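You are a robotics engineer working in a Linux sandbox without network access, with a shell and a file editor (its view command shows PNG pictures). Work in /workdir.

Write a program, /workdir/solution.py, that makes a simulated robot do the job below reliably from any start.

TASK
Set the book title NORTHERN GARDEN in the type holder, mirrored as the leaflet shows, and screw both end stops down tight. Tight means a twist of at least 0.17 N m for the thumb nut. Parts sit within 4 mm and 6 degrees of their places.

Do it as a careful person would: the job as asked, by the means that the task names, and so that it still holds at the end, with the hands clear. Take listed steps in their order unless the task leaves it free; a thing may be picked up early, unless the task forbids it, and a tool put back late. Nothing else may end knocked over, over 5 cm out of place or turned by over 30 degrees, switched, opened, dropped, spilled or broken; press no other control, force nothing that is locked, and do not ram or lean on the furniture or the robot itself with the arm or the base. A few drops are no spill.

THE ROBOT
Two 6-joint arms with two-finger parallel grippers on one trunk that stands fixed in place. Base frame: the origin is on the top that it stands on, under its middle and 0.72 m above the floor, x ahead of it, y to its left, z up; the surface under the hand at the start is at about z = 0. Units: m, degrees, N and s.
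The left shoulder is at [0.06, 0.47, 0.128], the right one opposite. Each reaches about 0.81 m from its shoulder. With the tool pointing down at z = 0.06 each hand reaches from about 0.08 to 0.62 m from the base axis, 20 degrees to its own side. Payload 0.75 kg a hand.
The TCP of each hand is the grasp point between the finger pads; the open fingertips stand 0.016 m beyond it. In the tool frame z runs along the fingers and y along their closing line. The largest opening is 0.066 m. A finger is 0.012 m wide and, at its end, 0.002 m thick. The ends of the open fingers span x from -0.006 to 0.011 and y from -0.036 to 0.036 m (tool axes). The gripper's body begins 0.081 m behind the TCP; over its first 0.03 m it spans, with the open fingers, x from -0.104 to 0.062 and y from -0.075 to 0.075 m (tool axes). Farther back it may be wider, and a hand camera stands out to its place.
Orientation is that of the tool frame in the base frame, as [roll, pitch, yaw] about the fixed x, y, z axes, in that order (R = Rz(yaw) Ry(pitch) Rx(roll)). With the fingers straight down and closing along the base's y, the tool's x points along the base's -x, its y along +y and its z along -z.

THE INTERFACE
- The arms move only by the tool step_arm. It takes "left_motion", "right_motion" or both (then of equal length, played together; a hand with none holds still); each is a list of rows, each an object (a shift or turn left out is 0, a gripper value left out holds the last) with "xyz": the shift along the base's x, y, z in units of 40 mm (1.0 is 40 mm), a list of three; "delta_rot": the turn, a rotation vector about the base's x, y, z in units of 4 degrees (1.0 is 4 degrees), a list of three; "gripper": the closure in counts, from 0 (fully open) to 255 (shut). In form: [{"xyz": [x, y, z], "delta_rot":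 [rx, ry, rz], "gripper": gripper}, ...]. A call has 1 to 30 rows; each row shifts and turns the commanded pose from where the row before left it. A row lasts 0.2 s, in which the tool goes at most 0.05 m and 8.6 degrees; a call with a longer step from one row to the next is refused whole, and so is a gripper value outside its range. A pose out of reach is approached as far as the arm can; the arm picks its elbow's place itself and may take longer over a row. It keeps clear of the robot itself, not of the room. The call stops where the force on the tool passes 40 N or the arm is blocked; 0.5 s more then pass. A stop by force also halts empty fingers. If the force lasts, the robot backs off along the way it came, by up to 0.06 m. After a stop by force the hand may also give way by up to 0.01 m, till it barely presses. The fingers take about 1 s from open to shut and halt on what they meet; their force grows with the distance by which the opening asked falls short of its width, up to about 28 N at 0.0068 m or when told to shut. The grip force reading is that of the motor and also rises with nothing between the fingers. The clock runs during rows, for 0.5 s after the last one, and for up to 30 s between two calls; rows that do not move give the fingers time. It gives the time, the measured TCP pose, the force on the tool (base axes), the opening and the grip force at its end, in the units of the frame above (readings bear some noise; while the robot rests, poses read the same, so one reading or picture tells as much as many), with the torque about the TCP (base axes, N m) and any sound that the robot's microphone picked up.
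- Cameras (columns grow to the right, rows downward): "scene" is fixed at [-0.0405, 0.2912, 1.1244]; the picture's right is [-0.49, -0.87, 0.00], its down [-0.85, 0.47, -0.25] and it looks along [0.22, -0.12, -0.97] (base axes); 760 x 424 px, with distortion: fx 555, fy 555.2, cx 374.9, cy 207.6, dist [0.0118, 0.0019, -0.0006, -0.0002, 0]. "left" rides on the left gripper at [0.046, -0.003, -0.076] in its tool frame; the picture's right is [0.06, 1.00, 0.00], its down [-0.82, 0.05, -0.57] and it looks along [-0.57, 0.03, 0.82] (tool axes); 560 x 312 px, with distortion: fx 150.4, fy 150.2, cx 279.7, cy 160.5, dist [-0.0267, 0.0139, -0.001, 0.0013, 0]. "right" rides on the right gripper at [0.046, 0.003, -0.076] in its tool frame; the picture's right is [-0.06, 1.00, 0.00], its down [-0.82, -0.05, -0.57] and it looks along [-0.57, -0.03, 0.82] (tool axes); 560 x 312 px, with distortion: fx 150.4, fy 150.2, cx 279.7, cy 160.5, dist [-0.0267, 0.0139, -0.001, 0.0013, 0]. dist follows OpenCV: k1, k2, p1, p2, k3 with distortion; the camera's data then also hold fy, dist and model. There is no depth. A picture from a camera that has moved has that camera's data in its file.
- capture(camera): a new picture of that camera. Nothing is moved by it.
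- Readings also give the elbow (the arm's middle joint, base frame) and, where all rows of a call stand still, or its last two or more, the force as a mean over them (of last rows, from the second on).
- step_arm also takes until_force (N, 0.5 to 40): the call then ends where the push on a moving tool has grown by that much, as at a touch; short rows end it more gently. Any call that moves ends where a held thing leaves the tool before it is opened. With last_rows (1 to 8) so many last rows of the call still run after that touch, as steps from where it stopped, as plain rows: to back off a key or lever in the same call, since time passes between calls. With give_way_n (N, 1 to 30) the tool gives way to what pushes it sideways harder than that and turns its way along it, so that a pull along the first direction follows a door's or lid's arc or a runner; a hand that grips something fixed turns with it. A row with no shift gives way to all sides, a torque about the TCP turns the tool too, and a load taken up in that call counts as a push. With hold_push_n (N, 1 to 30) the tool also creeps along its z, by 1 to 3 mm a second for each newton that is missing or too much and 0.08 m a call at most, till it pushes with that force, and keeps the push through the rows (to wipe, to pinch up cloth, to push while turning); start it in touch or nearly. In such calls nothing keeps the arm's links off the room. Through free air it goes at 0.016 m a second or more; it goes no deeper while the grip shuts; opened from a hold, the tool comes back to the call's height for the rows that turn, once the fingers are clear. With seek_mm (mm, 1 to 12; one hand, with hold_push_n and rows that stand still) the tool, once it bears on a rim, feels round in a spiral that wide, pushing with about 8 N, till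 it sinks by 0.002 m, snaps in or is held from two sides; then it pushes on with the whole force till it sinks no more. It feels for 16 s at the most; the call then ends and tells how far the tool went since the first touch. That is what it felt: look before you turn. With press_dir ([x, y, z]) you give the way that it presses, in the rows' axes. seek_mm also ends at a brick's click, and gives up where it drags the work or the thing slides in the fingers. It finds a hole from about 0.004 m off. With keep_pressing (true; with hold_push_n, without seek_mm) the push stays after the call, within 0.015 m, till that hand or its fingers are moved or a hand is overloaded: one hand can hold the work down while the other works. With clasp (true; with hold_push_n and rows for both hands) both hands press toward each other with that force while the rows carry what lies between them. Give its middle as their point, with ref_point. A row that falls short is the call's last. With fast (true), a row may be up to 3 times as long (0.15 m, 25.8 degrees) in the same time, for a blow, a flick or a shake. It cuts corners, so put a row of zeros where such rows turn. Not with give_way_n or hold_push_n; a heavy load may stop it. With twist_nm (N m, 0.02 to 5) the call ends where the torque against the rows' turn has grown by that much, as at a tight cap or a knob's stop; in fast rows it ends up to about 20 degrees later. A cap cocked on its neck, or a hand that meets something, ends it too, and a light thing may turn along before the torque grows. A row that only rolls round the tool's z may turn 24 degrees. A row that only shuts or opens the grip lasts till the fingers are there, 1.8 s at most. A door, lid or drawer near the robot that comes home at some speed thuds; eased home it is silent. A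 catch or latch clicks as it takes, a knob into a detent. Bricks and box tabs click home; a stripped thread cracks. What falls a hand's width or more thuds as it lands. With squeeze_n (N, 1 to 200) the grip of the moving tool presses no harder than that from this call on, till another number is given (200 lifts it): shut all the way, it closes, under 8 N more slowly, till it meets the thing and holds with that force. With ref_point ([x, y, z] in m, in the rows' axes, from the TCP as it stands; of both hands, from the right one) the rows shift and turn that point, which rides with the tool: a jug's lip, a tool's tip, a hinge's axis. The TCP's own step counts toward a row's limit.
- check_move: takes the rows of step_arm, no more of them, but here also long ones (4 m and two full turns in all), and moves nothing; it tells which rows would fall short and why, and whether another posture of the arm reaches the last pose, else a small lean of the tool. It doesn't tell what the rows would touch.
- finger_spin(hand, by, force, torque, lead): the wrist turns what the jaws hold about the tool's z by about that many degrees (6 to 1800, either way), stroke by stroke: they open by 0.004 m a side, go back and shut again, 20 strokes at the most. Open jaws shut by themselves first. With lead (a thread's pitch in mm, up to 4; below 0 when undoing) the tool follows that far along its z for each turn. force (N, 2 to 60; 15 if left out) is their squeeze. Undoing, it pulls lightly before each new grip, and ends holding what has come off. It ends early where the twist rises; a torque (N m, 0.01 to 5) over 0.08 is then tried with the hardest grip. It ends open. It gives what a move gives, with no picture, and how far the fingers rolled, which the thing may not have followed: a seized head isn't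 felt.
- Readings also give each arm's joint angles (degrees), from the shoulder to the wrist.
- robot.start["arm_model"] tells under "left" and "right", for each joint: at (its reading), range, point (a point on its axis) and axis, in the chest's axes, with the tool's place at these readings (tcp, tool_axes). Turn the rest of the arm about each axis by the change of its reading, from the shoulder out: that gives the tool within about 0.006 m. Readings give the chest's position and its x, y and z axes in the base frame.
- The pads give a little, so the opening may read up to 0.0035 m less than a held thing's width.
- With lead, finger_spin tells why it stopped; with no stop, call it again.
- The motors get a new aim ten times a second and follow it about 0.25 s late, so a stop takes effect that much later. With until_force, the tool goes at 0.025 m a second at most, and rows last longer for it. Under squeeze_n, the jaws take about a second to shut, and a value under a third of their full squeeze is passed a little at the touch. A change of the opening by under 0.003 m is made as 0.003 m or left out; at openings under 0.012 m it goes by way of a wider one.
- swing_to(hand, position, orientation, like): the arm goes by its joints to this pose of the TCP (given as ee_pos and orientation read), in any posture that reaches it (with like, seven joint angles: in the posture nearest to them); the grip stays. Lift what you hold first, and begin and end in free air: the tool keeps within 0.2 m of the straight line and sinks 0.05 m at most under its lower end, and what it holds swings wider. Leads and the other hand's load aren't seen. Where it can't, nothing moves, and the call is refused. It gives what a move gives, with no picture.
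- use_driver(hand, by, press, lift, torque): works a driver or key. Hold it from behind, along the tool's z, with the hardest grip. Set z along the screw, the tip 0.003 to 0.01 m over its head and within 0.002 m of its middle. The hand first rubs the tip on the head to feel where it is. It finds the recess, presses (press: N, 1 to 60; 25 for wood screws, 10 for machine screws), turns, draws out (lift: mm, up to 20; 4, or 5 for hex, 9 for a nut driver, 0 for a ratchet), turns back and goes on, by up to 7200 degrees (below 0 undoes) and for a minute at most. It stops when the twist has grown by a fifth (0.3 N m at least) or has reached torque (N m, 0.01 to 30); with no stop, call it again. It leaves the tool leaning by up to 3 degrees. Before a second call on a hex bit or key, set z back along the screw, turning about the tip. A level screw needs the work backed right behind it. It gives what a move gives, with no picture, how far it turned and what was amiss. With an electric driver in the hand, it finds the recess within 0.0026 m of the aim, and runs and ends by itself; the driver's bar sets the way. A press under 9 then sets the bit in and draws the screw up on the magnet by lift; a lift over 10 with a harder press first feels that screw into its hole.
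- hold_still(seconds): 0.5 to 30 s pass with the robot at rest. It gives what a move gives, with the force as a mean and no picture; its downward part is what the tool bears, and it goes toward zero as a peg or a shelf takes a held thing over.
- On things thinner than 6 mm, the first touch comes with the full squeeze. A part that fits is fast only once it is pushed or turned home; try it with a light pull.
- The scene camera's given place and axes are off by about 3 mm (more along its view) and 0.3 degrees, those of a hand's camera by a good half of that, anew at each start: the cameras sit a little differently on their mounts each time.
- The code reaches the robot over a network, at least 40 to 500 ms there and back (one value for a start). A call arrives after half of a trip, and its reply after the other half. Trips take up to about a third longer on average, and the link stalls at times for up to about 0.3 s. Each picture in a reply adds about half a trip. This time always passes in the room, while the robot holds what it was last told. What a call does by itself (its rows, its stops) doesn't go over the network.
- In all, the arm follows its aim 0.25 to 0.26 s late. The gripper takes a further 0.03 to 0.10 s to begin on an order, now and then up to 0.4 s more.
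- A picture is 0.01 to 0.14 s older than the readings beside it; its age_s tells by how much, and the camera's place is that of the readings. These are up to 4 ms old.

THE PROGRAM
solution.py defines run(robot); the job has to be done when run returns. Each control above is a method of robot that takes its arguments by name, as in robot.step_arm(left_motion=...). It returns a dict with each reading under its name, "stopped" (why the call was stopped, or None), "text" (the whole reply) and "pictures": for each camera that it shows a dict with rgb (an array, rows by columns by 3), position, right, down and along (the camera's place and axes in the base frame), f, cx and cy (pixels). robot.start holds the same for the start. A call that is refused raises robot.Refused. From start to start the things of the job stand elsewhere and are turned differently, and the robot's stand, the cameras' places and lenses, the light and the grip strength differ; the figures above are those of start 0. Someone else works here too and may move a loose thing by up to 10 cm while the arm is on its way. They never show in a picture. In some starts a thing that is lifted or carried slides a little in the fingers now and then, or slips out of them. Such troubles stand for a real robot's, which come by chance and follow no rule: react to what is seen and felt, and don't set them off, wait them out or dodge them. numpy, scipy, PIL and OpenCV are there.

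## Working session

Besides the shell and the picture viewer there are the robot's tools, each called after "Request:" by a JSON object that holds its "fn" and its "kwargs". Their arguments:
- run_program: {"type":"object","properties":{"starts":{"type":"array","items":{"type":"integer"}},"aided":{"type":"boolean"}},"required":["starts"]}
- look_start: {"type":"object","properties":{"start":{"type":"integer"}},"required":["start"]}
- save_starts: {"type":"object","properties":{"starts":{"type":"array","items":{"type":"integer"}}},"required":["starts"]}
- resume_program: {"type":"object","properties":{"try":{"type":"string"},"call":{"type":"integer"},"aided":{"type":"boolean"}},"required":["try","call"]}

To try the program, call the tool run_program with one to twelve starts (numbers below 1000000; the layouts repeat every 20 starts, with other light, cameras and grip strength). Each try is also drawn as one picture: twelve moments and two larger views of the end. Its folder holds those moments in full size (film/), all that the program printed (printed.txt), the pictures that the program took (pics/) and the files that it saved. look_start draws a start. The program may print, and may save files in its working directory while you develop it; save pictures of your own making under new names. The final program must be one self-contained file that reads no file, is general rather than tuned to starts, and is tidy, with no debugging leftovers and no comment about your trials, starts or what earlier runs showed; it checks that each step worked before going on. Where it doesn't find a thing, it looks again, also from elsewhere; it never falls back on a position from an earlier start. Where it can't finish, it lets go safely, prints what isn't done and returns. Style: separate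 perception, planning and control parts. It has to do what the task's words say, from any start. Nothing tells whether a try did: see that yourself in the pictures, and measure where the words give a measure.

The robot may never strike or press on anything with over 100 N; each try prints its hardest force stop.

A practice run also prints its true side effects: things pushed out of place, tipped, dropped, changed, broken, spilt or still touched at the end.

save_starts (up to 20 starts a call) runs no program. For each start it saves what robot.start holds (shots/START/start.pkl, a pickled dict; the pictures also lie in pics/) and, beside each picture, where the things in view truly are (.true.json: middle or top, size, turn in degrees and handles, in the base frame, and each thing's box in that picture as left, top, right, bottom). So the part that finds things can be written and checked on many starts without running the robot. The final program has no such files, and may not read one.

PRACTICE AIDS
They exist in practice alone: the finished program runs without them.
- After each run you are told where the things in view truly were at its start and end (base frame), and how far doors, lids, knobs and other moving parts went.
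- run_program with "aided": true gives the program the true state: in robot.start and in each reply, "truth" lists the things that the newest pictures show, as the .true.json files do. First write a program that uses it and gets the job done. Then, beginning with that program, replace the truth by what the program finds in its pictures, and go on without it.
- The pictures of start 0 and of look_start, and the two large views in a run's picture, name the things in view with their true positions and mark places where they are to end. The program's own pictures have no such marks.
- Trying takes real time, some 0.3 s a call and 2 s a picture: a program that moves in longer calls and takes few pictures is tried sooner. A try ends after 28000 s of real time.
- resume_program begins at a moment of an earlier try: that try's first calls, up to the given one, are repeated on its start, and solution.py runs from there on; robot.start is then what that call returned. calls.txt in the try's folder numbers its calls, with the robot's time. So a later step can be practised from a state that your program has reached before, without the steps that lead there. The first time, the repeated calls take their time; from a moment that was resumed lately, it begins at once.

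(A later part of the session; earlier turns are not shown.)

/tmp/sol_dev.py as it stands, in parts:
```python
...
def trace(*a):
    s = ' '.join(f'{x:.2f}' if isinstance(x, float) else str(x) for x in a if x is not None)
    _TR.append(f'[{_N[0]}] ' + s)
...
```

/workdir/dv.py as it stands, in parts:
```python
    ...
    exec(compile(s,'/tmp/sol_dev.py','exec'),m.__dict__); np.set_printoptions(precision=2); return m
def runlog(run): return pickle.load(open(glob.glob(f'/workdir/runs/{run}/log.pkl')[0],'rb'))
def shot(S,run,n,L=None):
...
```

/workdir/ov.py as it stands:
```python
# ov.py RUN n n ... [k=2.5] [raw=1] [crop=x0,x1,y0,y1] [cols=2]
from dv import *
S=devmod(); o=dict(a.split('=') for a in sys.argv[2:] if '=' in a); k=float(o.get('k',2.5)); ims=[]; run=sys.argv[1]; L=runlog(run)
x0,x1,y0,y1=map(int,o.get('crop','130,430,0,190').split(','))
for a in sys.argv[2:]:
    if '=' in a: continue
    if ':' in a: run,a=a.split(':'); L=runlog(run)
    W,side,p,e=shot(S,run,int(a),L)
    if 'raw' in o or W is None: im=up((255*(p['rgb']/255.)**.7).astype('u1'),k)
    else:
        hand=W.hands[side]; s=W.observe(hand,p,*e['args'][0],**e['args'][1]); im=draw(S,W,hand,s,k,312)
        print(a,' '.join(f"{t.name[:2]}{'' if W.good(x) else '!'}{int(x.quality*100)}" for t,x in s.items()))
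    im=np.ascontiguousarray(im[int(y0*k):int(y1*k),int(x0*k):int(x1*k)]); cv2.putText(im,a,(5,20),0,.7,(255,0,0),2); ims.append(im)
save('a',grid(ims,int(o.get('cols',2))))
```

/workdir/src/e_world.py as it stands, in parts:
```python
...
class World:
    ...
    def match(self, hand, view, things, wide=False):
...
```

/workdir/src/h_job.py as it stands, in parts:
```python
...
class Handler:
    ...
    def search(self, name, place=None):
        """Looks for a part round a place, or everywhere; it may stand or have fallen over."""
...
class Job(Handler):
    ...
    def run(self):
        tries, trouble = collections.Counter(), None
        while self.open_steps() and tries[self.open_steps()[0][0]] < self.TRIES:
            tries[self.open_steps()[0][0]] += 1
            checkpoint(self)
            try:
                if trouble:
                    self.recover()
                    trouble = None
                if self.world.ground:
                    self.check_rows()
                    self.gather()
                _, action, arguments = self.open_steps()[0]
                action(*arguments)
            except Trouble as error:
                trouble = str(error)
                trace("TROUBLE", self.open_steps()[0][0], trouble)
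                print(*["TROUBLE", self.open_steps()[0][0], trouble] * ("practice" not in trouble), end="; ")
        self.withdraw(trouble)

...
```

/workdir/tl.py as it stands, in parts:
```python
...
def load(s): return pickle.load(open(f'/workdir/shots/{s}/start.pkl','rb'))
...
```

Request:
{"fn": "run_program", "kwargs": {"starts": [32,33,34,35,36,37], "aided": true}}

```text
start 32: the program ran to its end; ended at 2465 s after 1035 calls; force stops 0; side effects: none; picture: runs/022_start32/film.png
truly, at the start (base frame, m): type holder middle [0.22, 0.015, 0.024], turned -90.0 degrees; brass letter middle [0.175, 0.2, 0.02], turned -90.0 degrees; brass letter middle [0.175, -0.22, 0.02], turned -90.0 degrees; brass letter middle [0.175, 0.35, 0.02], turned -90.0 degrees; brass letter middle [0.175, -0.17, 0.02], turned -90.0 degrees; brass letter middle [0.175, -0.32, 0.02], turned -90.0 degrees; brass letter middle [0.305, 0.25, 0.02], turned -90.0 degrees; brass letter middle [0.24, 0.3, 0.02], turned -90.0 degrees; brass letter middle [0.24, 0.35, 0.02], turned -90.0 degrees; blank spacer middle [0.24, 0.2, 0.018], turned -90.0 degrees; brass letter middle [0.175, -0.27, 0.02], turned -90.0 degrees; brass letter middle [0.305, 0.2, 0.02], turned -90.0 degrees; brass letter middle [0.305, -0.22, 0.02], turned -90.0 degrees; brass letter middle [0.24, -0.17, 0.02], turned -90.0 degrees; brass letter middle [0.24, -0.27, 0.02], turned -90.0 degrees; brass letter middle [0.24, -0.32, 0.02], turned -90.0 degrees
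truly, at the end (base frame, m): type holder middle [0.22, 0.015, 0.024], turned -90.0 degrees; brass letter middle [0.175, 0.2, 0.02], turned -90.0 degrees; brass letter middle [0.24, -0.027, 0.043], turned -90.0 degrees; brass letter middle [0.205, 0.247, 0.019], turned -8.0 degrees; brass letter middle [0.24, 0.007, 0.043], turned -90.0 degrees; brass letter middle [0.24, 0.024, 0.043], turned -90.0 degrees; brass letter middle [0.305, 0.25, 0.02], turned -90.0 degrees; brass letter middle [0.241, -0.009, 0.043], turned -90.0 degrees; brass letter middle [0.24, 0.35, 0.02], turned -90.0 degrees; blank spacer middle [0.24, 0.2, 0.018], turned -90.0 degrees; brass letter middle [0.175, -0.27, 0.02], turned -90.0 degrees; brass letter middle [0.305, 0.2, 0.02], turned -90.0 degrees; brass letter middle [0.306, -0.224, 0.019], turned -150.0 degrees; brass letter middle [0.24, -0.17, 0.02], turned -90.0 degrees; brass letter middle [0.24, 0.04, 0.043], turned -90.0 degrees; brass letter middle [0.24, -0.045, 0.043], turned -90.0 degrees
DROP 'R'; ; DROP 'R'; ; TROUBLE sort 3 of the far row the fingers did not get the part as it was seen; TROUBLE sort 3 of the far row another part is in the fingers' way; DROP 'R'; ; DROP 'T'; ; TROUBLE sort 7 of the far row the arm was stopped on its way: stopped in row 7 (left hand): the held thing left the tool; the commanded pose is now the measured one; TROUBLE sort 7 of the far row the part is not to be found, or cannot be stood up; TROUBLE sort 7 of the far row the part is not to be found, or cannot be stood up; TROUBLE sort 7 of the far row a part is not where it was; TROUBLE sort 7 of the far row a part is not where it was; TROUBLE sort 7 of the far row the part is not to be found, or cannot be stood up; TROUBLE sort 7 of the far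 row the fingers did not get the part as it was seen; TROUBLE sort 7 of the far row a part is not where it was; TROUBLE sort 7 of the far row the fingers did not get the part as it was seen; TROUBLE sort 7 of the far row the fingers did not get the part as it was seen; Gave up: the fingers did not get the part as it was seen. Not done: sort 7 of the far row, sort 8 of the far row, sort 1 of the near row, sort 2 of the near row, sort 3 of the near row, sort 4 of the near row, sort 5 of the near row, sort 6 of the near row, sort 7 of the near row, sort 8 of the near row, the far end stop, the near end stop, setting on the far nut, tightening the far nut, setting on the near nut, tightening the near nut

start 33: the program ran to its end; ended at 2449 s after 1062 calls; force stops 0; side effects: none; picture: runs/022_start33/film.png
truly, at the start (base frame, m): type holder middle [0.22, 0.015, 0.024], turned -90.0 degrees; brass letter middle [0.175, 0.2, 0.02], turned -90.0 degrees; brass letter middle [0.175, -0.22, 0.02], turned -90.0 degrees; brass letter middle [0.175, 0.35, 0.02], turned -90.0 degrees; brass letter middle [0.175, -0.17, 0.02], turned -90.0 degrees; brass letter middle [0.175, -0.32, 0.02], turned -90.0 degrees; brass letter middle [0.305, 0.25, 0.02], turned -90.0 degrees; brass letter middle [0.24, 0.3, 0.02], turned -90.0 degrees; brass letter middle [0.24, 0.35, 0.02], turned -90.0 degrees; blank spacer middle [0.24, 0.2, 0.018], turned -90.0 degrees; brass letter middle [0.175, -0.27, 0.02], turned -90.0 degrees; brass letter middle [0.305, 0.2, 0.02], turned -90.0 degrees; brass letter middle [0.305, -0.22, 0.02], turned -90.0 degrees; brass letter middle [0.24, -0.17, 0.02], turned -90.0 degrees; brass letter middle [0.24, -0.27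, 0.02], turned -90.0 degrees; brass letter middle [0.24, -0.32, 0.02], turned -90.0 degrees
truly, at the end (base frame, m): type holder middle [0.22, 0.015, 0.024], turned -90.0 degrees; brass letter middle [0.241, 0.074, 0.043], turned -90.0 degrees; brass letter middle [0.24, -0.027, 0.043], turned -90.0 degrees; brass letter middle [0.241, -0.009, 0.043], turned -90.0 degrees; brass letter middle [0.241, 0.008, 0.043], turned -91.0 degrees; brass letter middle [0.241, 0.024, 0.043], turned -91.0 degrees; brass letter middle [0.2, 0.043, 0.043], turned -90.0 degrees; brass letter middle [0.241, 0.056, 0.043], turned -91.0 degrees; brass letter middle [0.2, 0.059, 0.043], turned 90.0 degrees; blank spacer middle [0.22, 0.059, 0.059], turned -90.0 degrees; brass letter middle [0.2, -0.027, 0.043], turned -90.0 degrees; brass letter middle [0.199, -0.009, 0.043], turned -90.0 degrees; brass letter middle [0.2, 0.009, 0.043], turned -90.0 degrees; brass letter middle [0.2, 0.026, 0.043], turned -90.0 degrees; brass letter middle [0.241, 0.04, 0.043], turned -91.0 degrees; brass letter middle [0.24, -0.045, 0.043], turned -90.0 degrees
TROUBLE sort 1 of the far row a part is not where it was; DROP 'O'; ; TROUBLE sort 2 of the far row the arm was stopped on its way: stopped in row 6 (right hand): the held thing left the tool; the commanded pose is now the measured one; TROUBLE sort 2 of the far row a part is not where it was; DROP 'R'; ; DROP 'N'; ; DROP 'N'; ; DROP ' '; ; TROUBLE sort 8 of the near row a part is not where it was; TROUBLE sort 8 of the near row a part is not where it was; TROUBLE sort 8 of the near row the fingers did not get the part as it was seen; TROUBLE sort 8 of the near row the fingers did not get the part as it was seen; TROUBLE sort 8 of the near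 row the fingers did not get the part as it was seen; TROUBLE sort 8 of the near row the part is not to be found, or cannot be stood up; TROUBLE sort 8 of the near row a part is not where it was; TROUBLE sort 8 of the near row the fingers did not get the part as it was seen; TROUBLE sort 8 of the near row the part is not to be found, or cannot be stood up; Gave up: the part is not to be found, or cannot be stood up. Not done: sort 8 of the near row, the far end stop, the near end stop, setting on the far nut, tightening the far nut, setting on the near nut, tightening the near nut

start 34: the program ran to its end; ended at 1076 s after 366 calls; force stops 0; side effects: none; picture: runs/022_start34/film.png
truly, at the start (base frame, m): type holder middle [0.22, 0.015, 0.024], turned -90.0 degrees; brass letter middle [0.175, 0.2, 0.02], turned -90.0 degrees; brass letter middle [0.175, -0.22, 0.02], turned -90.0 degrees; brass letter middle [0.175, 0.35, 0.02], turned -90.0 degrees; brass letter middle [0.175, -0.17, 0.02], turned -90.0 degrees; brass letter middle [0.175, -0.32, 0.02], turned -90.0 degrees; brass letter middle [0.305, 0.25, 0.02], turned -90.0 degrees; brass letter middle [0.24, 0.3, 0.02], turned -90.0 degrees; brass letter middle [0.24, 0.35, 0.02], turned -90.0 degrees; blank spacer middle [0.24, 0.2, 0.018], turned -90.0 degrees; brass letter middle [0.175, -0.27, 0.02], turned -90.0 degrees; brass letter middle [0.305, 0.2, 0.02], turned -90.0 degrees; brass letter middle [0.305, -0.22, 0.02], turned -90.0 degrees; brass letter middle [0.24, -0.17, 0.02], turned -90.0 degrees; brass letter middle [0.24, -0.27, 0.02], turned -90.0 degrees; brass letter middle [0.24, -0.32, 0.02], turned -90.0 degrees
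truly, at the end (base frame, m): type holder middle [0.22, 0.015, 0.024], turned -90.0 degrees; brass letter middle [0.2, 0.059, 0.043], turned -90.0 degrees; brass letter middle [0.24, -0.027, 0.043], turned -90.0 degrees; brass letter middle [0.241, -0.009, 0.043], turned -90.0 degrees; brass letter middle [0.24, 0.007, 0.043], turned -90.0 degrees; brass letter middle [0.24, 0.024, 0.043], turned -90.0 degrees; brass letter middle [0.2, 0.043, 0.043], turned -90.0 degrees; brass letter middle [0.241, 0.056, 0.043], turned -91.0 degrees; brass letter middle [0.241, 0.075, 0.043], turned -91.0 degrees; blank spacer middle [0.24, 0.2, 0.018], turned -90.0 degrees; brass letter middle [0.199, -0.027, 0.043], turned -90.0 degrees; brass letter middle [0.2, -0.009, 0.043], turned -90.0 degrees; brass letter middle [0.199, 0.009, 0.043], turned -90.0 degrees; brass letter middle [0.199, 0.026, 0.043], turned -90.0 degrees; brass letter middle [0.24, 0.04, 0.043], turned -90.0 degrees; brass letter middle [0.24, -0.045, 0.043], turned -90.0 degrees
TROUBLE sort 3 of the far row a part is not where it was; DROP 'G'; ; TROUBLE sort 8 of the near row the part is out of reach; TROUBLE sort 8 of the near row the part is out of reach; TROUBLE sort 8 of the near row the part is out of reach; TROUBLE sort 8 of the near row the part is out of reach; TROUBLE sort 8 of the near row the part is out of reach; TROUBLE sort 8 of the near row the part is out of reach; TROUBLE sort 8 of the near row the part is out of reach; TROUBLE sort 8 of the near row the part is out of reach; TROUBLE sort 8 of the near row the part is out of reach; TROUBLE sort 8 of the near row the part is out of reach; Gave up: the part is out of reach. Not done: sort 8 of the near row, the far end stop, the near end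 stop, setting on the far nut, tightening the far nut, setting on the near nut, tightening the near nut

start 35: the program ran to its end; ended at 1145 s after 541 calls; force stops 0; side effects: none; picture: runs/022_start35/film.png
truly, at the start (base frame, m): type holder middle [0.22, 0.015, 0.024], turned -90.0 degrees; brass letter middle [0.175, 0.2, 0.02], turned -90.0 degrees; brass letter middle [0.175, -0.22, 0.02], turned -90.0 degrees; brass letter middle [0.175, 0.35, 0.02], turned -90.0 degrees; brass letter middle [0.175, -0.17, 0.02], turned -90.0 degrees; brass letter middle [0.175, -0.32, 0.02], turned -90.0 degrees; brass letter middle [0.305, 0.25, 0.02], turned -90.0 degrees; brass letter middle [0.24, 0.3, 0.02], turned -90.0 degrees; brass letter middle [0.24, 0.35, 0.02], turned -90.0 degrees; blank spacer middle [0.24, 0.2, 0.018], turned -90.0 degrees; brass letter middle [0.175, -0.27, 0.02], turned -90.0 degrees; brass letter middle [0.305, 0.2, 0.02], turned -90.0 degrees; brass letter middle [0.305, -0.22, 0.02], turned -90.0 degrees; brass letter middle [0.24, -0.17, 0.02], turned -90.0 degrees; brass letter middle [0.24, -0.27, 0.02], turned -90.0 degrees; brass letter middle [0.24, -0.32, 0.02], turned -90.0 degrees
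truly, at the end (base frame, m): type holder middle [0.22, 0.015, 0.024], turned -90.0 degrees; brass letter middle [0.175, 0.2, 0.02], turned -90.0 degrees; brass letter middle [0.241, -0.027, 0.043], turned -90.0 degrees; brass letter middle [0.24, -0.009, 0.043], turned -90.0 degrees; brass letter middle [0.241, 0.007, 0.043], turned -90.0 degrees; brass letter middle [0.195, -0.16, 0.019], turned -171.0 degrees; brass letter middle [0.305, 0.25, 0.02], turned -90.0 degrees; brass letter middle [0.24, 0.3, 0.02], turned -90.0 degrees; brass letter middle [0.24, 0.35, 0.02], turned -90.0 degrees; blank spacer middle [0.24, 0.2, 0.018], turned -90.0 degrees; brass letter middle [0.175, -0.27, 0.02], turned -90.0 degrees; brass letter middle [0.305, 0.2, 0.02], turned -90.0 degrees; brass letter middle [0.305, -0.22, 0.02], turned -90.0 degrees; brass letter middle [0.24, -0.17, 0.02], turned -90.0 degrees; brass letter middle [0.24, -0.27, 0.02], turned -90.0 degrees; brass letter middle [0.241, -0.045, 0.043], turned -90.0 degrees
DROP 'H'; ; TROUBLE sort 5 of the far row a part is not where it was; TROUBLE sort 5 of the far row a part is not where it was; TROUBLE sort 5 of the far row the part is not to be found, or cannot be stood up; TROUBLE sort 5 of the far row the part is not to be found, or cannot be stood up; TROUBLE sort 5 of the far row a part is not where it was; TROUBLE sort 5 of the far row the fingers did not get the part as it was seen; TROUBLE sort 5 of the far row the fingers did not get the part as it was seen; TROUBLE sort 5 of the far row a part is not where it was; TROUBLE sort 5 of the far row a part is not where it was; Gave up: a part is not where it was. Not done: sort 5 of the far row, sort 6 of the far row, sort 7 of the far row, sort 8 of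 the far row, sort 1 of the near row, sort 2 of the near row, sort 3 of the near row, sort 4 of the near row, sort 5 of the near row, sort 6 of the near row, sort 7 of the near row, sort 8 of the near row, the far end stop, the near end stop, setting on the far nut, tightening the far nut, setting on the near nut, tightening the near nut

start 36: the program ran to its end; ended at 3034 s after 1224 calls; force stops 1, the hardest at 41 N; side effects: none; picture: runs/022_start36/film.png
truly, at the start (base frame, m): type holder middle [0.22, 0.015, 0.024], turned -90.0 degrees; brass letter middle [0.175, 0.2, 0.02], turned -90.0 degrees; brass letter middle [0.175, -0.22, 0.02], turned -90.0 degrees; brass letter middle [0.175, 0.35, 0.02], turned -90.0 degrees; brass letter middle [0.175, -0.17, 0.02], turned -90.0 degrees; brass letter middle [0.175, -0.32, 0.02], turned -90.0 degrees; brass letter middle [0.305, 0.25, 0.02], turned -90.0 degrees; brass letter middle [0.24, 0.3, 0.02], turned -90.0 degrees; brass letter middle [0.24, 0.35, 0.02], turned -90.0 degrees; blank spacer middle [0.24, 0.2, 0.018], turned -90.0 degrees; brass letter middle [0.175, -0.27, 0.02], turned -90.0 degrees; brass letter middle [0.305, 0.2, 0.02], turned -90.0 degrees; brass letter middle [0.305, -0.22, 0.02], turned -90.0 degrees; brass letter middle [0.24, -0.17, 0.02], turned -90.0 degrees; brass letter middle [0.24, -0.27, 0.02], turned -90.0 degrees; brass letter middle [0.24, -0.32, 0.02], turned -90.0 degrees
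truly, at the end (base frame, m): type holder middle [0.219, 0.015, 0.024], turned -90.0 degrees; brass letter middle [0.199, 0.058, 0.043], turned -90.0 degrees; brass letter middle [0.24, -0.027, 0.043], turned -90.0 degrees; brass letter middle [0.24, -0.009, 0.043], turned -90.0 degrees; brass letter middle [0.24, 0.007, 0.043], turned -90.0 degrees; brass letter middle [0.24, 0.024, 0.043], turned -90.0 degrees; brass letter middle [0.195, -0.219, 0.019], turned 9.0 degrees; brass letter middle [0.24, 0.056, 0.043], turned -90.0 degrees; brass letter middle [0.24, 0.074, 0.043], turned -90.0 degrees; blank spacer middle [0.197, 0.031, 0.044], turned 90.0 degrees; brass letter middle [0.175, -0.27, 0.02], turned -90.0 degrees; brass letter middle [0.305, 0.2, 0.02], turned -90.0 degrees; brass letter middle [0.305, -0.22, 0.02], turned -90.0 degrees; brass letter middle [0.24, -0.17, 0.02], turned -90.0 degrees; brass letter middle [0.24, 0.04, 0.043], turned -90.0 degrees; brass letter middle [0.24, -0.045, 0.043], turned -90.0 degrees
DROP ' '; ; DROP ' '; ; TROUBLE sort 3 of the near row a sort does not go into its row; DROP 'E'; ; DROP 'E'; ; TROUBLE sort 3 of the near row a sort does not go into its row; TROUBLE sort 3 of the near row a sort does not go into its row; DROP 'E'; ; DROP 'E'; ; TROUBLE sort 3 of the near row the part is not to be found, or cannot be stood up; TROUBLE sort 3 of the near row a part is not where it was; TROUBLE sort 3 of the near row a part is not where it was; Gave up: a part is not where it was. Not done: sort 3 of the near row, sort 4 of the near row, sort 5 of the near row, sort 6 of the near row, sort 7 of the near row, sort 8 of the near row, the far end stop, the near end stop, setting on the far nut, tightening the far nut, setting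 on the near nut, tightening the near nut

start 37: the program ran to its end; ended at 8287 s after 2909 calls; force stops 0; side effects: none; picture: runs/022_start37/film.png
truly, at the start (base frame, m): type holder middle [0.22, 0.015, 0.024], turned -90.0 degrees; brass letter middle [0.175, 0.2, 0.02], turned -90.0 degrees; brass letter middle [0.175, -0.22, 0.02], turned -90.0 degrees; brass letter middle [0.175, 0.35, 0.02], turned -90.0 degrees; brass letter middle [0.175, -0.17, 0.02], turned -90.0 degrees; brass letter middle [0.175, -0.32, 0.02], turned -90.0 degrees; brass letter middle [0.305, 0.25, 0.02], turned -90.0 degrees; brass letter middle [0.24, 0.3, 0.02], turned -90.0 degrees; brass letter middle [0.24, 0.35, 0.02], turned -90.0 degrees; blank spacer middle [0.24, 0.2, 0.018], turned -90.0 degrees; brass letter middle [0.175, -0.27, 0.02], turned -90.0 degrees; brass letter middle [0.305, 0.2, 0.02], turned -90.0 degrees; brass letter middle [0.305, -0.22, 0.02], turned -90.0 degrees; brass letter middle [0.24, -0.17, 0.02], turned -90.0 degrees; brass letter middle [0.24, -0.27, 0.02], turned -90.0 degrees; brass letter middle [0.24, -0.32, 0.02], turned -90.0 degrees
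truly, at the end (base frame, m): type holder middle [0.221, 0.015, 0.024], turned -90.0 degrees; brass letter middle [0.242, 0.074, 0.043], turned -90.0 degrees; brass letter middle [0.241, -0.027, 0.043], turned -90.0 degrees; brass letter middle [0.241, 0.057, 0.043], turned -90.0 degrees; brass letter middle [0.241, 0.008, 0.043], turned -90.0 degrees; brass letter middle [0.241, 0.024, 0.043], turned 91.0 degrees; brass letter middle [0.306, 0.25, 0.02], turned -90.0 degrees; brass letter middle [0.241, -0.009, 0.043], turned -90.0 degrees; brass letter middle [0.242, -0.045, 0.043], turned -90.0 degrees; blank spacer middle [0.179, 0.18, 0.018], turned -91.0 degrees; brass letter middle [0.176, -0.27, 0.02], turned -90.0 degrees; brass letter middle [0.306, 0.2, 0.02], turned -90.0 degrees; brass letter middle [0.306, -0.22, 0.02], turned -90.0 degrees; brass letter middle [0.241, -0.173, 0.02], turned -93.0 degrees; brass letter middle [0.241, 0.04, 0.043], turned -89.0 degrees; brass letter middle [0.289, -0.257, 0.02], turned 123.0 degrees
DROP 'N'; ; DROP 'N'; ; DROP 'N'; ; DROP 'R'; ; TROUBLE sort 5 of the far row the arm was stopped on its way: out of reach; TROUBLE sort 5 of the far row the arm was stopped on its way: out of reach; DROP 'H'; ; DROP 'R'; ; DROP ' '; ; DROP ' '; ; TROUBLE sort 1 of the near row a sort does not go into its row; DROP ' '; ; DROP ' '; ; TROUBLE sort 1 of the near row a part has shifted in the fingers; TROUBLE sort 1 of the near row a sort does not go into its row; DROP ' '; ; TROUBLE sort 1 of the near row a part has shifted in the fingers; TROUBLE sort 1 of the near row a part has shifted in the fingers; Gave up: a part has shifted in the fingers. Not done: sort 1 of the near row, sort 2 of the near row, sort 3 of the near row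, sort 4 of the near row, sort 5 of the near row, sort 6 of the near row, sort 7 of the near row, sort 8 of the near row, the far end stop, the near end stop, setting on the far nut, tightening the far nut, setting on the near nut, tightening the near nut
```

```bash
cd /workdir; cat > rt.py <<'E'
# rt.py RUN [from] [to] : recovery part of the trace, with the truth near each fit
import sys,re,pickle,numpy as np
run=sys.argv[1]; lo=int(sys.argv[2]) if len(sys.argv)>2 else 0; hi=int(sys.argv[3]) if len(sys.argv)>3 else 1e9
L={e['n']:e for e in pickle.load(open(f'/workdir/runs/{run}/log.pkl','rb'))['log']}
def truth(n,p):
    for k in range(n,max(n-12,0),-1):
        T=[x for x in L.get(k,{'r':{}})['r'].get('truth',[]) if 'holder' not in x['name']]
        T=[x for x in T if np.linalg.norm(1000*np.array(x['centre'][:2])-p[:2])<14]
        if T: x=min(T,key=lambda x:np.linalg.norm(1000*np.array(x['centre'])-p)); return f"TRUE {np.round(1000*np.array(x['centre']),1).tolist()} yaw {x['yaw']:.0f} tilt {x['tilt']:.0f}"
    return 'TRUE ?'
on=False
for l in open(f'/workdir/runs/{run}/trace.txt'):
    m=re.match(r'\[(\d+)\]',l)
    if not m: print(l,end=''); continue
    n=int(m[1]); l=re.sub(r' +',' ',l.rstrip())
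    if 'DROP' in l or 'TROUBLE' in l or '--- s' in l: on=True
    elif re.search(r'--- ',l):
        if on and lo<=n<=hi: print(l)
        on=False
    if not(on and lo<=n<=hi) or 'checkpoint' in l or 'practice' in l: continue
    if 'fitted' in l: l+=' '+truth(n,np.array(re.search(r'fitted \[(.*?)\]',l)[1].split(),float))
    print(re.sub(r'sort \d of the \w+ row','',l)[:170])
E
python rt.py 022_start35
```

```text
[118] DROP 'H' [228.6 -26.4]
[121] --- search 'H' [234.5 26.2 83.8]
[129] candidate [199.2 -27.1 46. ] 0.66 0.65
[136] fitted [199. -26.8 45.9] [-0.6 0. 0.8] 0.66 0.73 TRUE [201.0, -26.0, 46.0] yaw -80 tilt 125
[136] faces 0.64H[-0.8 -0.1 -0.6] 0.64H[ 0.6 0.1 -0.8] 0.58H[-0.8 -0.1 -0.6] 0.57H[ 0.6 0.1 -0.8] 0.54H[ 0.2 -1. 0. ]
[136] --- shift fallen H right [206.9 -25.4 52.2] [ 0.8 -0. -0.6] rank 1 pitch -0.00 38.62 38.62 open 17.40 33.40 to [ 190. -164.] -90
[138] see 0.81
[140] see 0.83
[141] grasp [ 0.9 -1.8 -0. 0. 0.1 0. ] [-0.7 -0.1 2. ]
[142] width 16.50 17.40
[146] put [ 0.8 1. 0.6 -0.2 0.3 -0.2] [-1.4 0.2 6.8] 16.50
[150] --- search 'H' [ 193.8 -174.5 22.6]
[158] candidate [ 191.8 -163. 18.9] 0.68 0.58
[191] candidate [ 352.5 -410.8 17.1] 0.55 0.74
[196] fitted [ 350.2 -414.8 9.8] [-0.5 -0.7 -0.5] 0.53 0.72 TRUE ?
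[196] faces 0.58H[ 0.7 0.5 -0.5] 0.58H[ 0.2 -0.8 -0.5] 0.54H[-0.7 0.2 -0.7] 0.54H[-0.7 0.2 -0.7] 0.53H[ 0.7 0.5 -0.5]
[196] --- shift fallen H right [ 343.5 -420.2 15.4] [ 0.5 0.7 -0.5] rank 1 pitch 0.00 -32.00 -37.69 open 23.00 39.00 to [ 310. -304.] -30
[199] see 0.11
[199] TROUBLE  a part is not where it was
[202] --- search 'H' [ 343.5 -420.2 15.4]
[205] candidate [ 394.8 -372.2 18.6] 0.59 0.56
[209] fitted [ 393.7 -375.1 25.1] [-0.4 -0.6 -0.7] 0.45 0.62 TRUE ?
[209] candidate [ 380. -392.9 17.5] 0.42 0.77
[213] fitted [ 378.5 -382. 26.5] [-0.4 0.9 0.1] 0.42 0.71 TRUE ?
[246] candidate [ 192.1 -163.2 18.7] 0.66 0.45
[246] candidate [ 392.4 -377.2 19. ] 0.57 0.65
[251] fitted [ 391.9 -377.5 21.6] [ 0.6 -0.8 0.1] 0.46 0.69 TRUE ?
[251] candidate [473.4 185.1 18.8] 0.57 0.30
[251] fitted [469.6 186.1 23.4] [ 0. -0.1 -1. ] 0.57 0.31 TRUE ?
[251] faces 0.63H[ 1. -0.2 -0. ] 0.60H[ 0.1 1. -0.1] 0.59H[ 0.1 1. -0.1] 0.59H[-0. -0.1 -1. ] 0.58H[ 1. -0.2 -0. ]
[251] --- shift fallen H left [459.4 187.6 23.8] [-1. -0.1 -0. ] rank 1 pitch 41.82 42.00 43.98 open 17.40 33.40 to [310. 156.] 0
[254] see 0.22
[254] TROUBLE  a part is not where it was
[257] --- search 'H' [459.4 187.6 23.8]
[290] candidate [ 192.3 -162.9 17.8] 0.70 0.58
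[290] candidate [ 433.2 -390.2 16.7] 0.52 0.60
[292] fitted [ 435.2 -396.6 10.4] [ 0.5 -0.8 -0.4] 0.47 0.68 TRUE ?
[292] candidate [ 365.8 -398.3 20.3] 0.43 0.73
[296] fitted [ 369.6 -398.7 14. ] [0.2 0.6 0.8] 0.45 0.72 TRUE ?
[296] candidate [ 392.6 -373.6 24.8] 0.45 0.67
[300] fitted [ 391.7 -374.6 23.6] [-0.4 -0.9 0.3] 0.43 0.69 TRUE ?
[300] candidate [ 313. -423.2 8.4] 0.39 0.69
[300] candidate [ 447.6 -386.3 8.2] 0.47 0.54
[300] fitted [ 449.1 -397.5 5.5] [-0. 0.8 0.6] 0.45 0.65 TRUE ?
[300] TROUBLE  the part is not to be found, or cannot be stood up
[336] candidate [ 192.2 -162.5 19.6] 0.68 0.62
[336] candidate [ 439. -377.3 21.2] 0.50 0.51
[339] fitted [ 428.6 -388.6 21.2] [-0.7 0.7 0. ] 0.46 0.68 TRUE ?
[339] candidate [ 394.5 -374.7 15.8] 0.47 0.64
[343] fitted [ 393.2 -374.3 23.5] [0.3 0.7 0.6] 0.45 0.64 TRUE ?
[343] candidate [ 311.2 -422.9 11.5] 0.43 0.71
[347] fitted [ 309.7 -426. 7.6] [-0.9 -0.3 0.3] 0.43 0.68 TRUE ?
[347] candidate [454.9 301.8 9.3] 0.54 -0.28
[347] candidate [ 369.1 -409.8 23.3] 0.38 0.77
[347] candidate [448.9 358.5 15.9] 0.51 -0.20
[347] candidate [ 378.2 -392.2 19.7] 0.39 0.77
[347] TROUBLE  the part is not to be found, or cannot be stood up
[383] candidate [ 191.6 -162.8 18.7] 0.65 0.44
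[383] candidate [ 392.4 -373.3 22.4] 0.57 0.63
[388] fitted [ 395. -376.4 22.2] [-0.7 0.4 0.6] 0.47 0.65 TRUE ?
[388] candidate [478.7 184.8 23.5] 0.56 0.30
[388] fitted [470.8 185.9 20.4] [-0.1 0.1 1. ] 0.58 0.26 TRUE ?
[388] faces 0.61H[ 1. -0.1 0.1] 0.60H[ 0.1 1. -0.1] 0.60H[ 0.1 1. -0.1] 0.59H[ 0.1 -0.1 -1. ] 0.58H[-0.1 -1. 0.1]
[388] --- shift fallen H left [460.7 187.1 19.7] [1. 0.1 0.1] rank 1 pitch 41.86 37.94 37.94 open 17.40 33.40 to [310. 156.] 0
[391] see 0.24
[391] TROUBLE  a part is not where it was
[394] --- search 'H' [460.7 187.1 19.7]
[427] candidate [ 192. -163.2 18.4] 0.70 0.59
[427] candidate [ 441. -383.5 17.7] 0.55 0.46
[427] fitted [ 445.3 -396.9 10.1] [-0.4 0.8 0.4] 0.51 0.58 TRUE ?
[427] faces 0.75H[-0.6 0.7 0.4] 0.58H[ 0.5 0.8 -0.4] 0.58H[ 0.6 -0.7 -0.4] 0.57H[ 0.5 0.8 -0.4] 0.57H[ 0.6 -0.7 -0.4]
[427] --- shift fallen H right [ 451.7 -403.6 5.8] [0.4 0.8 0.4] rank 0 pitch -23.14 38.43 38.43 open 21.00 37.00 to [ 310. -304.] 120
[429] see 0.41
[431] see 0.38
[432] grasp [-0.8 -0.7 -0.1 -0.1 0.1 -0.3] [1. 1. 2.6]
[433] width 3.80 21.00
[434] TROUBLE  the fingers did not get the part as it was seen
[437] --- search 'H' [ 451.2 -405.6 7.1]
[470] candidate [ 194.6 -161.2 19.5] 0.69 0.63
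[470] candidate [ 401. -368.8 18.5] 0.54 0.56
[475] fitted [ 404. -369.6 17.4] [-0.5 -0.8 -0.3] 0.50 0.59 TRUE ?
[475] faces 0.57H[ 0.9 0. -0.5] 0.55H[-0.5 -0.4 -0.8] 0.55H[ 0.9 0. -0.5] 0.53H[-0.5 -0.4 -0.8] 0.49H[ 0.2 -0.9 0.3]
[475] --- shift fallen H right [ 395.2 -369.9 22.6] [-0.3 0.8 -0.5] rank 1 pitch 26.19 42.00 60.57 open 21.00 37.00 to [ 310. -304.] -30
[477] see 0.31
[479] see 0.39
[482] grasp [-0.3 -0.5 0.2 -0. -0.4 -0.4] [-1.8 -1.1 -0.4]
[483] width 1.40 21.00
[484] TROUBLE  the fingers did not get the part as it was seen
[487] --- search 'H' [ 396.2 -363.5 22.6]
[491] candidate [ 472.7 -455.8 15.1] 0.45 0.39
[491] fitted [ 476.1 -456.1 13.9] [0.2 0.8 0.6] 0.47 0.37 TRUE ?
[491] candidate [ 458.7 -392.4 15. ] 0.50 0.73
[491] fitted [ 463. -394.2 11.8] [ 0. 0.7 -0.7] 0.50 0.73 TRUE ?
[491] faces 0.59H[ 0.8 0.6 -0. ] 0.56H[-0.5 0.6 -0.7] 0.56H[ 0.8 0.6 -0. ] 0.55H[-0.8 -0.6 0. ] 0.54H[-0.5 0.6 -0.7]
[491] --- shift fallen H right [ 454.9 -400.4 12.2] [-0.7 0.7 -0. ] rank 1 pitch 41.95 0.25 0.25 open 23.00 39.00 to [ 310. -304.] -120
[493] see 0.28
[493] TROUBLE  a part is not where it was
[496] --- search 'H' [ 454.9 -400.4 12.2]
[529] candidate [ 192.8 -161.9 19.3] 0.66 0.44
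[529] candidate [ 389.7 -373.1 20.9] 0.55 0.65
[534] fitted [ 390.4 -376.1 17.6] [-0.6 0.8 0. ] 0.46 0.68 TRUE ?
[534] candidate [475.2 188.9 20.1] 0.54 0.30
[534] fitted [466.1 190.2 22.5] [-0. -0.1 1. ] 0.58 0.28 TRUE ?
[534] faces 0.63H[ 1. -0.1 -0. ] 0.60H[ 0.1 1. -0.1] 0.59H[ 0.1 1. -0.1] 0.59H[-0.1 -0.1 -1. ] 0.58H[ 1. -0.1 -0. ]
[534] --- shift fallen H left [455.9 191.6 23. ] [-1. -0.1 -0. ] rank 1 pitch 41.84 42.00 44.52 open 17.40 33.40 to [310. 156.] 0
[537] see 0.12
[537] TROUBLE  a part is not where it was
```

```bash
cd /workdir; python rt.py 022_start32 | grep -v -e candidate -e grasp | cut -c1-150 | head -90
```

```text
[80] DROP 'R' [195.6 228. ]
[83] --- search 'R' [217.7 104. 84.3]
[91] --- R left [238.8 300.5]
[99] DROP 'R' [239.8 119.5]
[102] --- search 'R' [236.3 12.9 85.5]
[118] fitted [258.6 110.2 25.2] [-0. 1. 0.] 0.67 0.63 TRUE [259.0, 111.0, 25.0] yaw 112 tilt 90
[118] faces 1.08R[ 0.3 1. -0. ] 0.66R[-0.3 -1. 0. ] 0.59R[-0.3 -1. 0. ] 0.58R[ 0.3 1. -0. ] 0.56R[ 0. -0. -1.]
[118] --- shift fallen R left [255.7 100.4 25.5] [-0. 1. -0.] rank 0 pitch -31.97 42.00 59.92 open 21.00 37.00 to [312. 159.] -60
[121] see 0.82
[123] see 0.78
[126] width 20.10 21.00
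[130] put [11.7 3.5 5.7 -1.2 1.4 1.3] [-2.2 7. 29.9] 20.10
[134] --- search 'stop' [328.8 110.7 8. ]
[150] fitted [300.8 131.5 22.5] [ 0. -0. 1.] 0.56 0.55 TRUE ?
[150] --- shift fallen stop left [315.9 152.6 7.9] [ 0. -0. 1.] rank 0 pitch 0.00 -1.08 -1.08 open 16.70 32.70 to [272. 299.] 0
[152] see 0.77
[154] see 0.80
[157] width 0.00 16.70
[158] TROUBLE  the fingers did not get the part as it was seen
[161] --- search 'R' [297.9 156.6 8. ]
[177] fitted [284.8 171.5 18.5] [-0. -0. -1.] 0.66 0.81 TRUE [285.0, 172.0, 19.0] yaw 31 tilt 90
[177] faces 1.15R[-0.5 0.9 -0. ] 0.63R[-0. -0. -1.] 0.59R[-0.5 0.9 -0. ] 0.50R[ 0.5 -0.9 0. ] 0.50R[-0. -0. -1.]
[177] --- shift fallen R left [289.9 162.6 18.5] [-1. 0. -0.] rank 1 pitch -0.00 0.64 0.64 open 23.00 34.00 to [312. 99.] -30
[179] see 0.64
[181] see 0.70
[181] TROUBLE  another part is in the fingers' way
[184] --- shift fallen R left [290.1 162.5 18.6] [-1. -0. 0.] rank 1 pitch 0.00 2.09 2.09 open 17.10 28.10 to [312. 99.] 0
[186] see 0.66
[188] see 0.62
[190] width 16.00 17.10
[194] put [-1.4 0.5 1.5 0.2 -0.3 0. ] [-2.6 3.8 5.7] 16.00
[198] --- search 'R' [316.3 90.5 21.2]
[214] fitted [311.5 99.6 18.8] [ 0. -0. 1.] 0.64 0.78 TRUE [311.0, 100.0, 19.0] yaw 31 tilt 90
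[214] faces 0.71R[-0.5 0.9 -0. ] 0.62R[-0. -0. -1.] 0.51R[-0.5 0.9 -0. ] 0.49R[-0. -0. -1.] 0.39R[ 0.5 -0.9 0. ]
[214] --- shift fallen R left [316.8 90.8 18.9] [-1. 0. -0.] rank 0 pitch -24.99 42.00 65.39 open 17.10 33.10 to [312. 99.] -150
[217] see 0.56
[219] see 0.61
[222] width 16.00 17.10
[227] put [ 5.3 1.8 1.5 -0.6 0.9 -0.4] [-0.4 -2.8 9.8] 16.00
[231] --- R right [ 307.3 -220.9]
[241] DROP 'R' [ 276.9 -118.2]
[244] --- search 'R' [250.6 -47.6 84.6]
[260] fitted [ 318.6 -149.1 20.1] [ 1. 0. -0.] 0.63 0.38 TRUE [318.0, -150.0, 20.0] yaw -177 tilt 180
[260] faces 0.65R[ 0. -1. -0.] 0.61R[-0. 0. -1.] 0.58R[ 0. -1. -0.] 0.51R[-0. 0. -1.] 0.40R[-1. -0. 0.]
[260] --- shift fallen R right [ 318.5 -138.8 20.5] [-1. -0. -0.] rank 0 pitch 41.99 -32.00 -50.13 open 17.10 33.10 to [ 312. -221.] 30
[262] see 0.86
[264] see 0.85
[269] width 16.00 17.10
[273] put [-1.4 -0.9 0.3 0.2 -0.4 -0.5] [-2. 0.1 8.9] 16.00
[277] --- search 'R' [ 310.4 -218.9 12.7]
[293] fitted [ 311.1 -189.4 13.8] [ 0. -1. 0.] 0.62 0.34 TRUE ?
[293] faces 0.98F[-0.1 1. 0. ] 0.68R[-0.1 1. 0. ] 0.65R[ 0.1 -1. -0. ] 0.65R[ 0.1 -1. -0. ] 0.58R[ 0.1 -1. -0. ]
[293] --- shift fallen F right [ 312.4 -199.5 13.6] [-0. -1. 0.] rank 0 pitch 42.00 -32.00 -46.82 open 21.00 37.00 to [ 312. -181.] -90
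[296] see 0.74
[298] see 0.82
[300] width 20.10 21.00
[305] put [-0.2 -0.5 -0.6 0.1 -0.4 -0.1] [-0.7 -0.3 4.7] 20.10
[309] --- R left [308.2 100. ]
[333] DROP 'T' [ 179.3 -154.8]
[336] --- T right [ 179.4 -157.9]
[429] --- shift fallen R left [210.8 258.4 18.7] [-1. -0. -0.] rank 1 pitch -0.00 0.77 0.77 open 23.00 39.00 to [212. 299.] 0
[431] see 0.67
[433] see 0.64
[435] width 22.40 23.00
[439] put [ 0. -0.4 -0.7 0.5 0. -0. ] [ 1.4 -0.1 10.7] 22.40
[443] --- search 'R' [221.9 290. 20.6]
[459] fitted [213.8 298.1 18.8] [0. 0. 1.] 0.66 0.83 TRUE [215.0, 298.0, 19.0] yaw 51 tilt 90
[459] faces 1.10R[-0.8 0.6 0. ] 0.63R[-0. 0. -1.] 0.59R[-0.8 0.6 0. ] 0.50R[-0. 0. -1.] 0.39R[ 0.8 -0.6 -0. ]
[459] --- shift fallen R left [221.8 291.7 18.7] [-1. 0. 0.] rank 1 pitch 0.00 -0.64 -0.64 open 17.10 33.10 to [212. 299.] 0
[461] see 0.60
[463] see 0.60
[465] width 16.00 17.10
[469] put [-2.6 -0.6 2.3 -0.2 -0.4 -0.2] [-2. 2.9 25.8] 16.00
[472] --- search 'R' [224. 288.5 22.8]
[488] fitted [212.7 296.7 18.7] [0. 0. 1.] 0.67 0.81 TRUE [214.0, 297.0, 19.0] yaw 51 tilt 90
[488] faces 1.12R[-0.8 0.6 0. ] 0.63R[-0. -0. -1.] 0.54R[-0.8 0.6 0. ] 0.52R[-0. -0. -1.] 0.39R[ 0.8 -0.6 -0. ]
[488] --- shift fallen R left [221. 290.7 18.7] [-1. 0. 0.] rank 1 pitch 0.00 1.32 1.32 open 23.00 39.00 to [212. 299.] -30
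[491] see 0.62
[493] see 0.74
[496] width 22.40 23.00
[500] put [-0.3 0.7 -0.8 -0.1 0.2 -0. ] [1.3 0. 6.9] 22.40
[504] --- search 'R' [217.8 286. 21.2]
[520] fitted [212. 296.4 18.5] [-0. -0. -1.] 0.70 0.84 TRUE [213.0, 297.0, 19.0] yaw 24 tilt 90
[520] faces 1.13R[-0.4 0.9 -0. ] 0.65R[-0. -0. -1.] 0.64R[-0.4 0.9 -0. ] 0.51R[-0. -0. -1.] 0.46R[-0.9 -0.4 0. ]
[520] --- shift fallen R left [216.4 287.1 18.7] [-1. 0. -0.] rank 1 pitch -0.00 1.03 1.03 open 17.10 33.10 to [212. 299.] 0
[522] see 0.66
[524] see 0.66
[526] width 16.00 17.10
[530] put [-0.7 0.1 -0.5 0.2 -0.2 -0.2] [-0.2 -0.6 6.8] 16.00
[534] --- search 'R' [217.4 287.2 20.3]
```

```bash
cd /workdir; export OMP_NUM_THREADS=1 OPENBLAS_NUM_THREADS=1; python - <<'E'
from dv import *
L=runlog('022_start32'); print([e['n'] for e in L['log'] if e['name']=='capture' and 120<e['n']<165])
E
python ov.py 022_start32 128 134 136 140 152 154 k=2 crop=100,460,0,230 cols=2
```

```text
[121, 123, 128, 134, 136, 138, 140, 142, 144, 146, 148, 150, 152, 154, 161, 163]
128  99 B84 st!22 A!43 st78 E86
134 ho62  97 B78 st!7 A!48 st72 nu92 N86 fi!24 fi92 R83
136 ho80  95 B90 A64 st87 E95 R88 fi71 fi91
140 ho78  96 N89 A!39 st75 nu80 R79 fi95 fi!42
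152 ho57 A!35 E82 R!31 fa76 fi94 fi85
154 ho66 A!31 E74 R!38 fa79 fi83 fi85 A87
```

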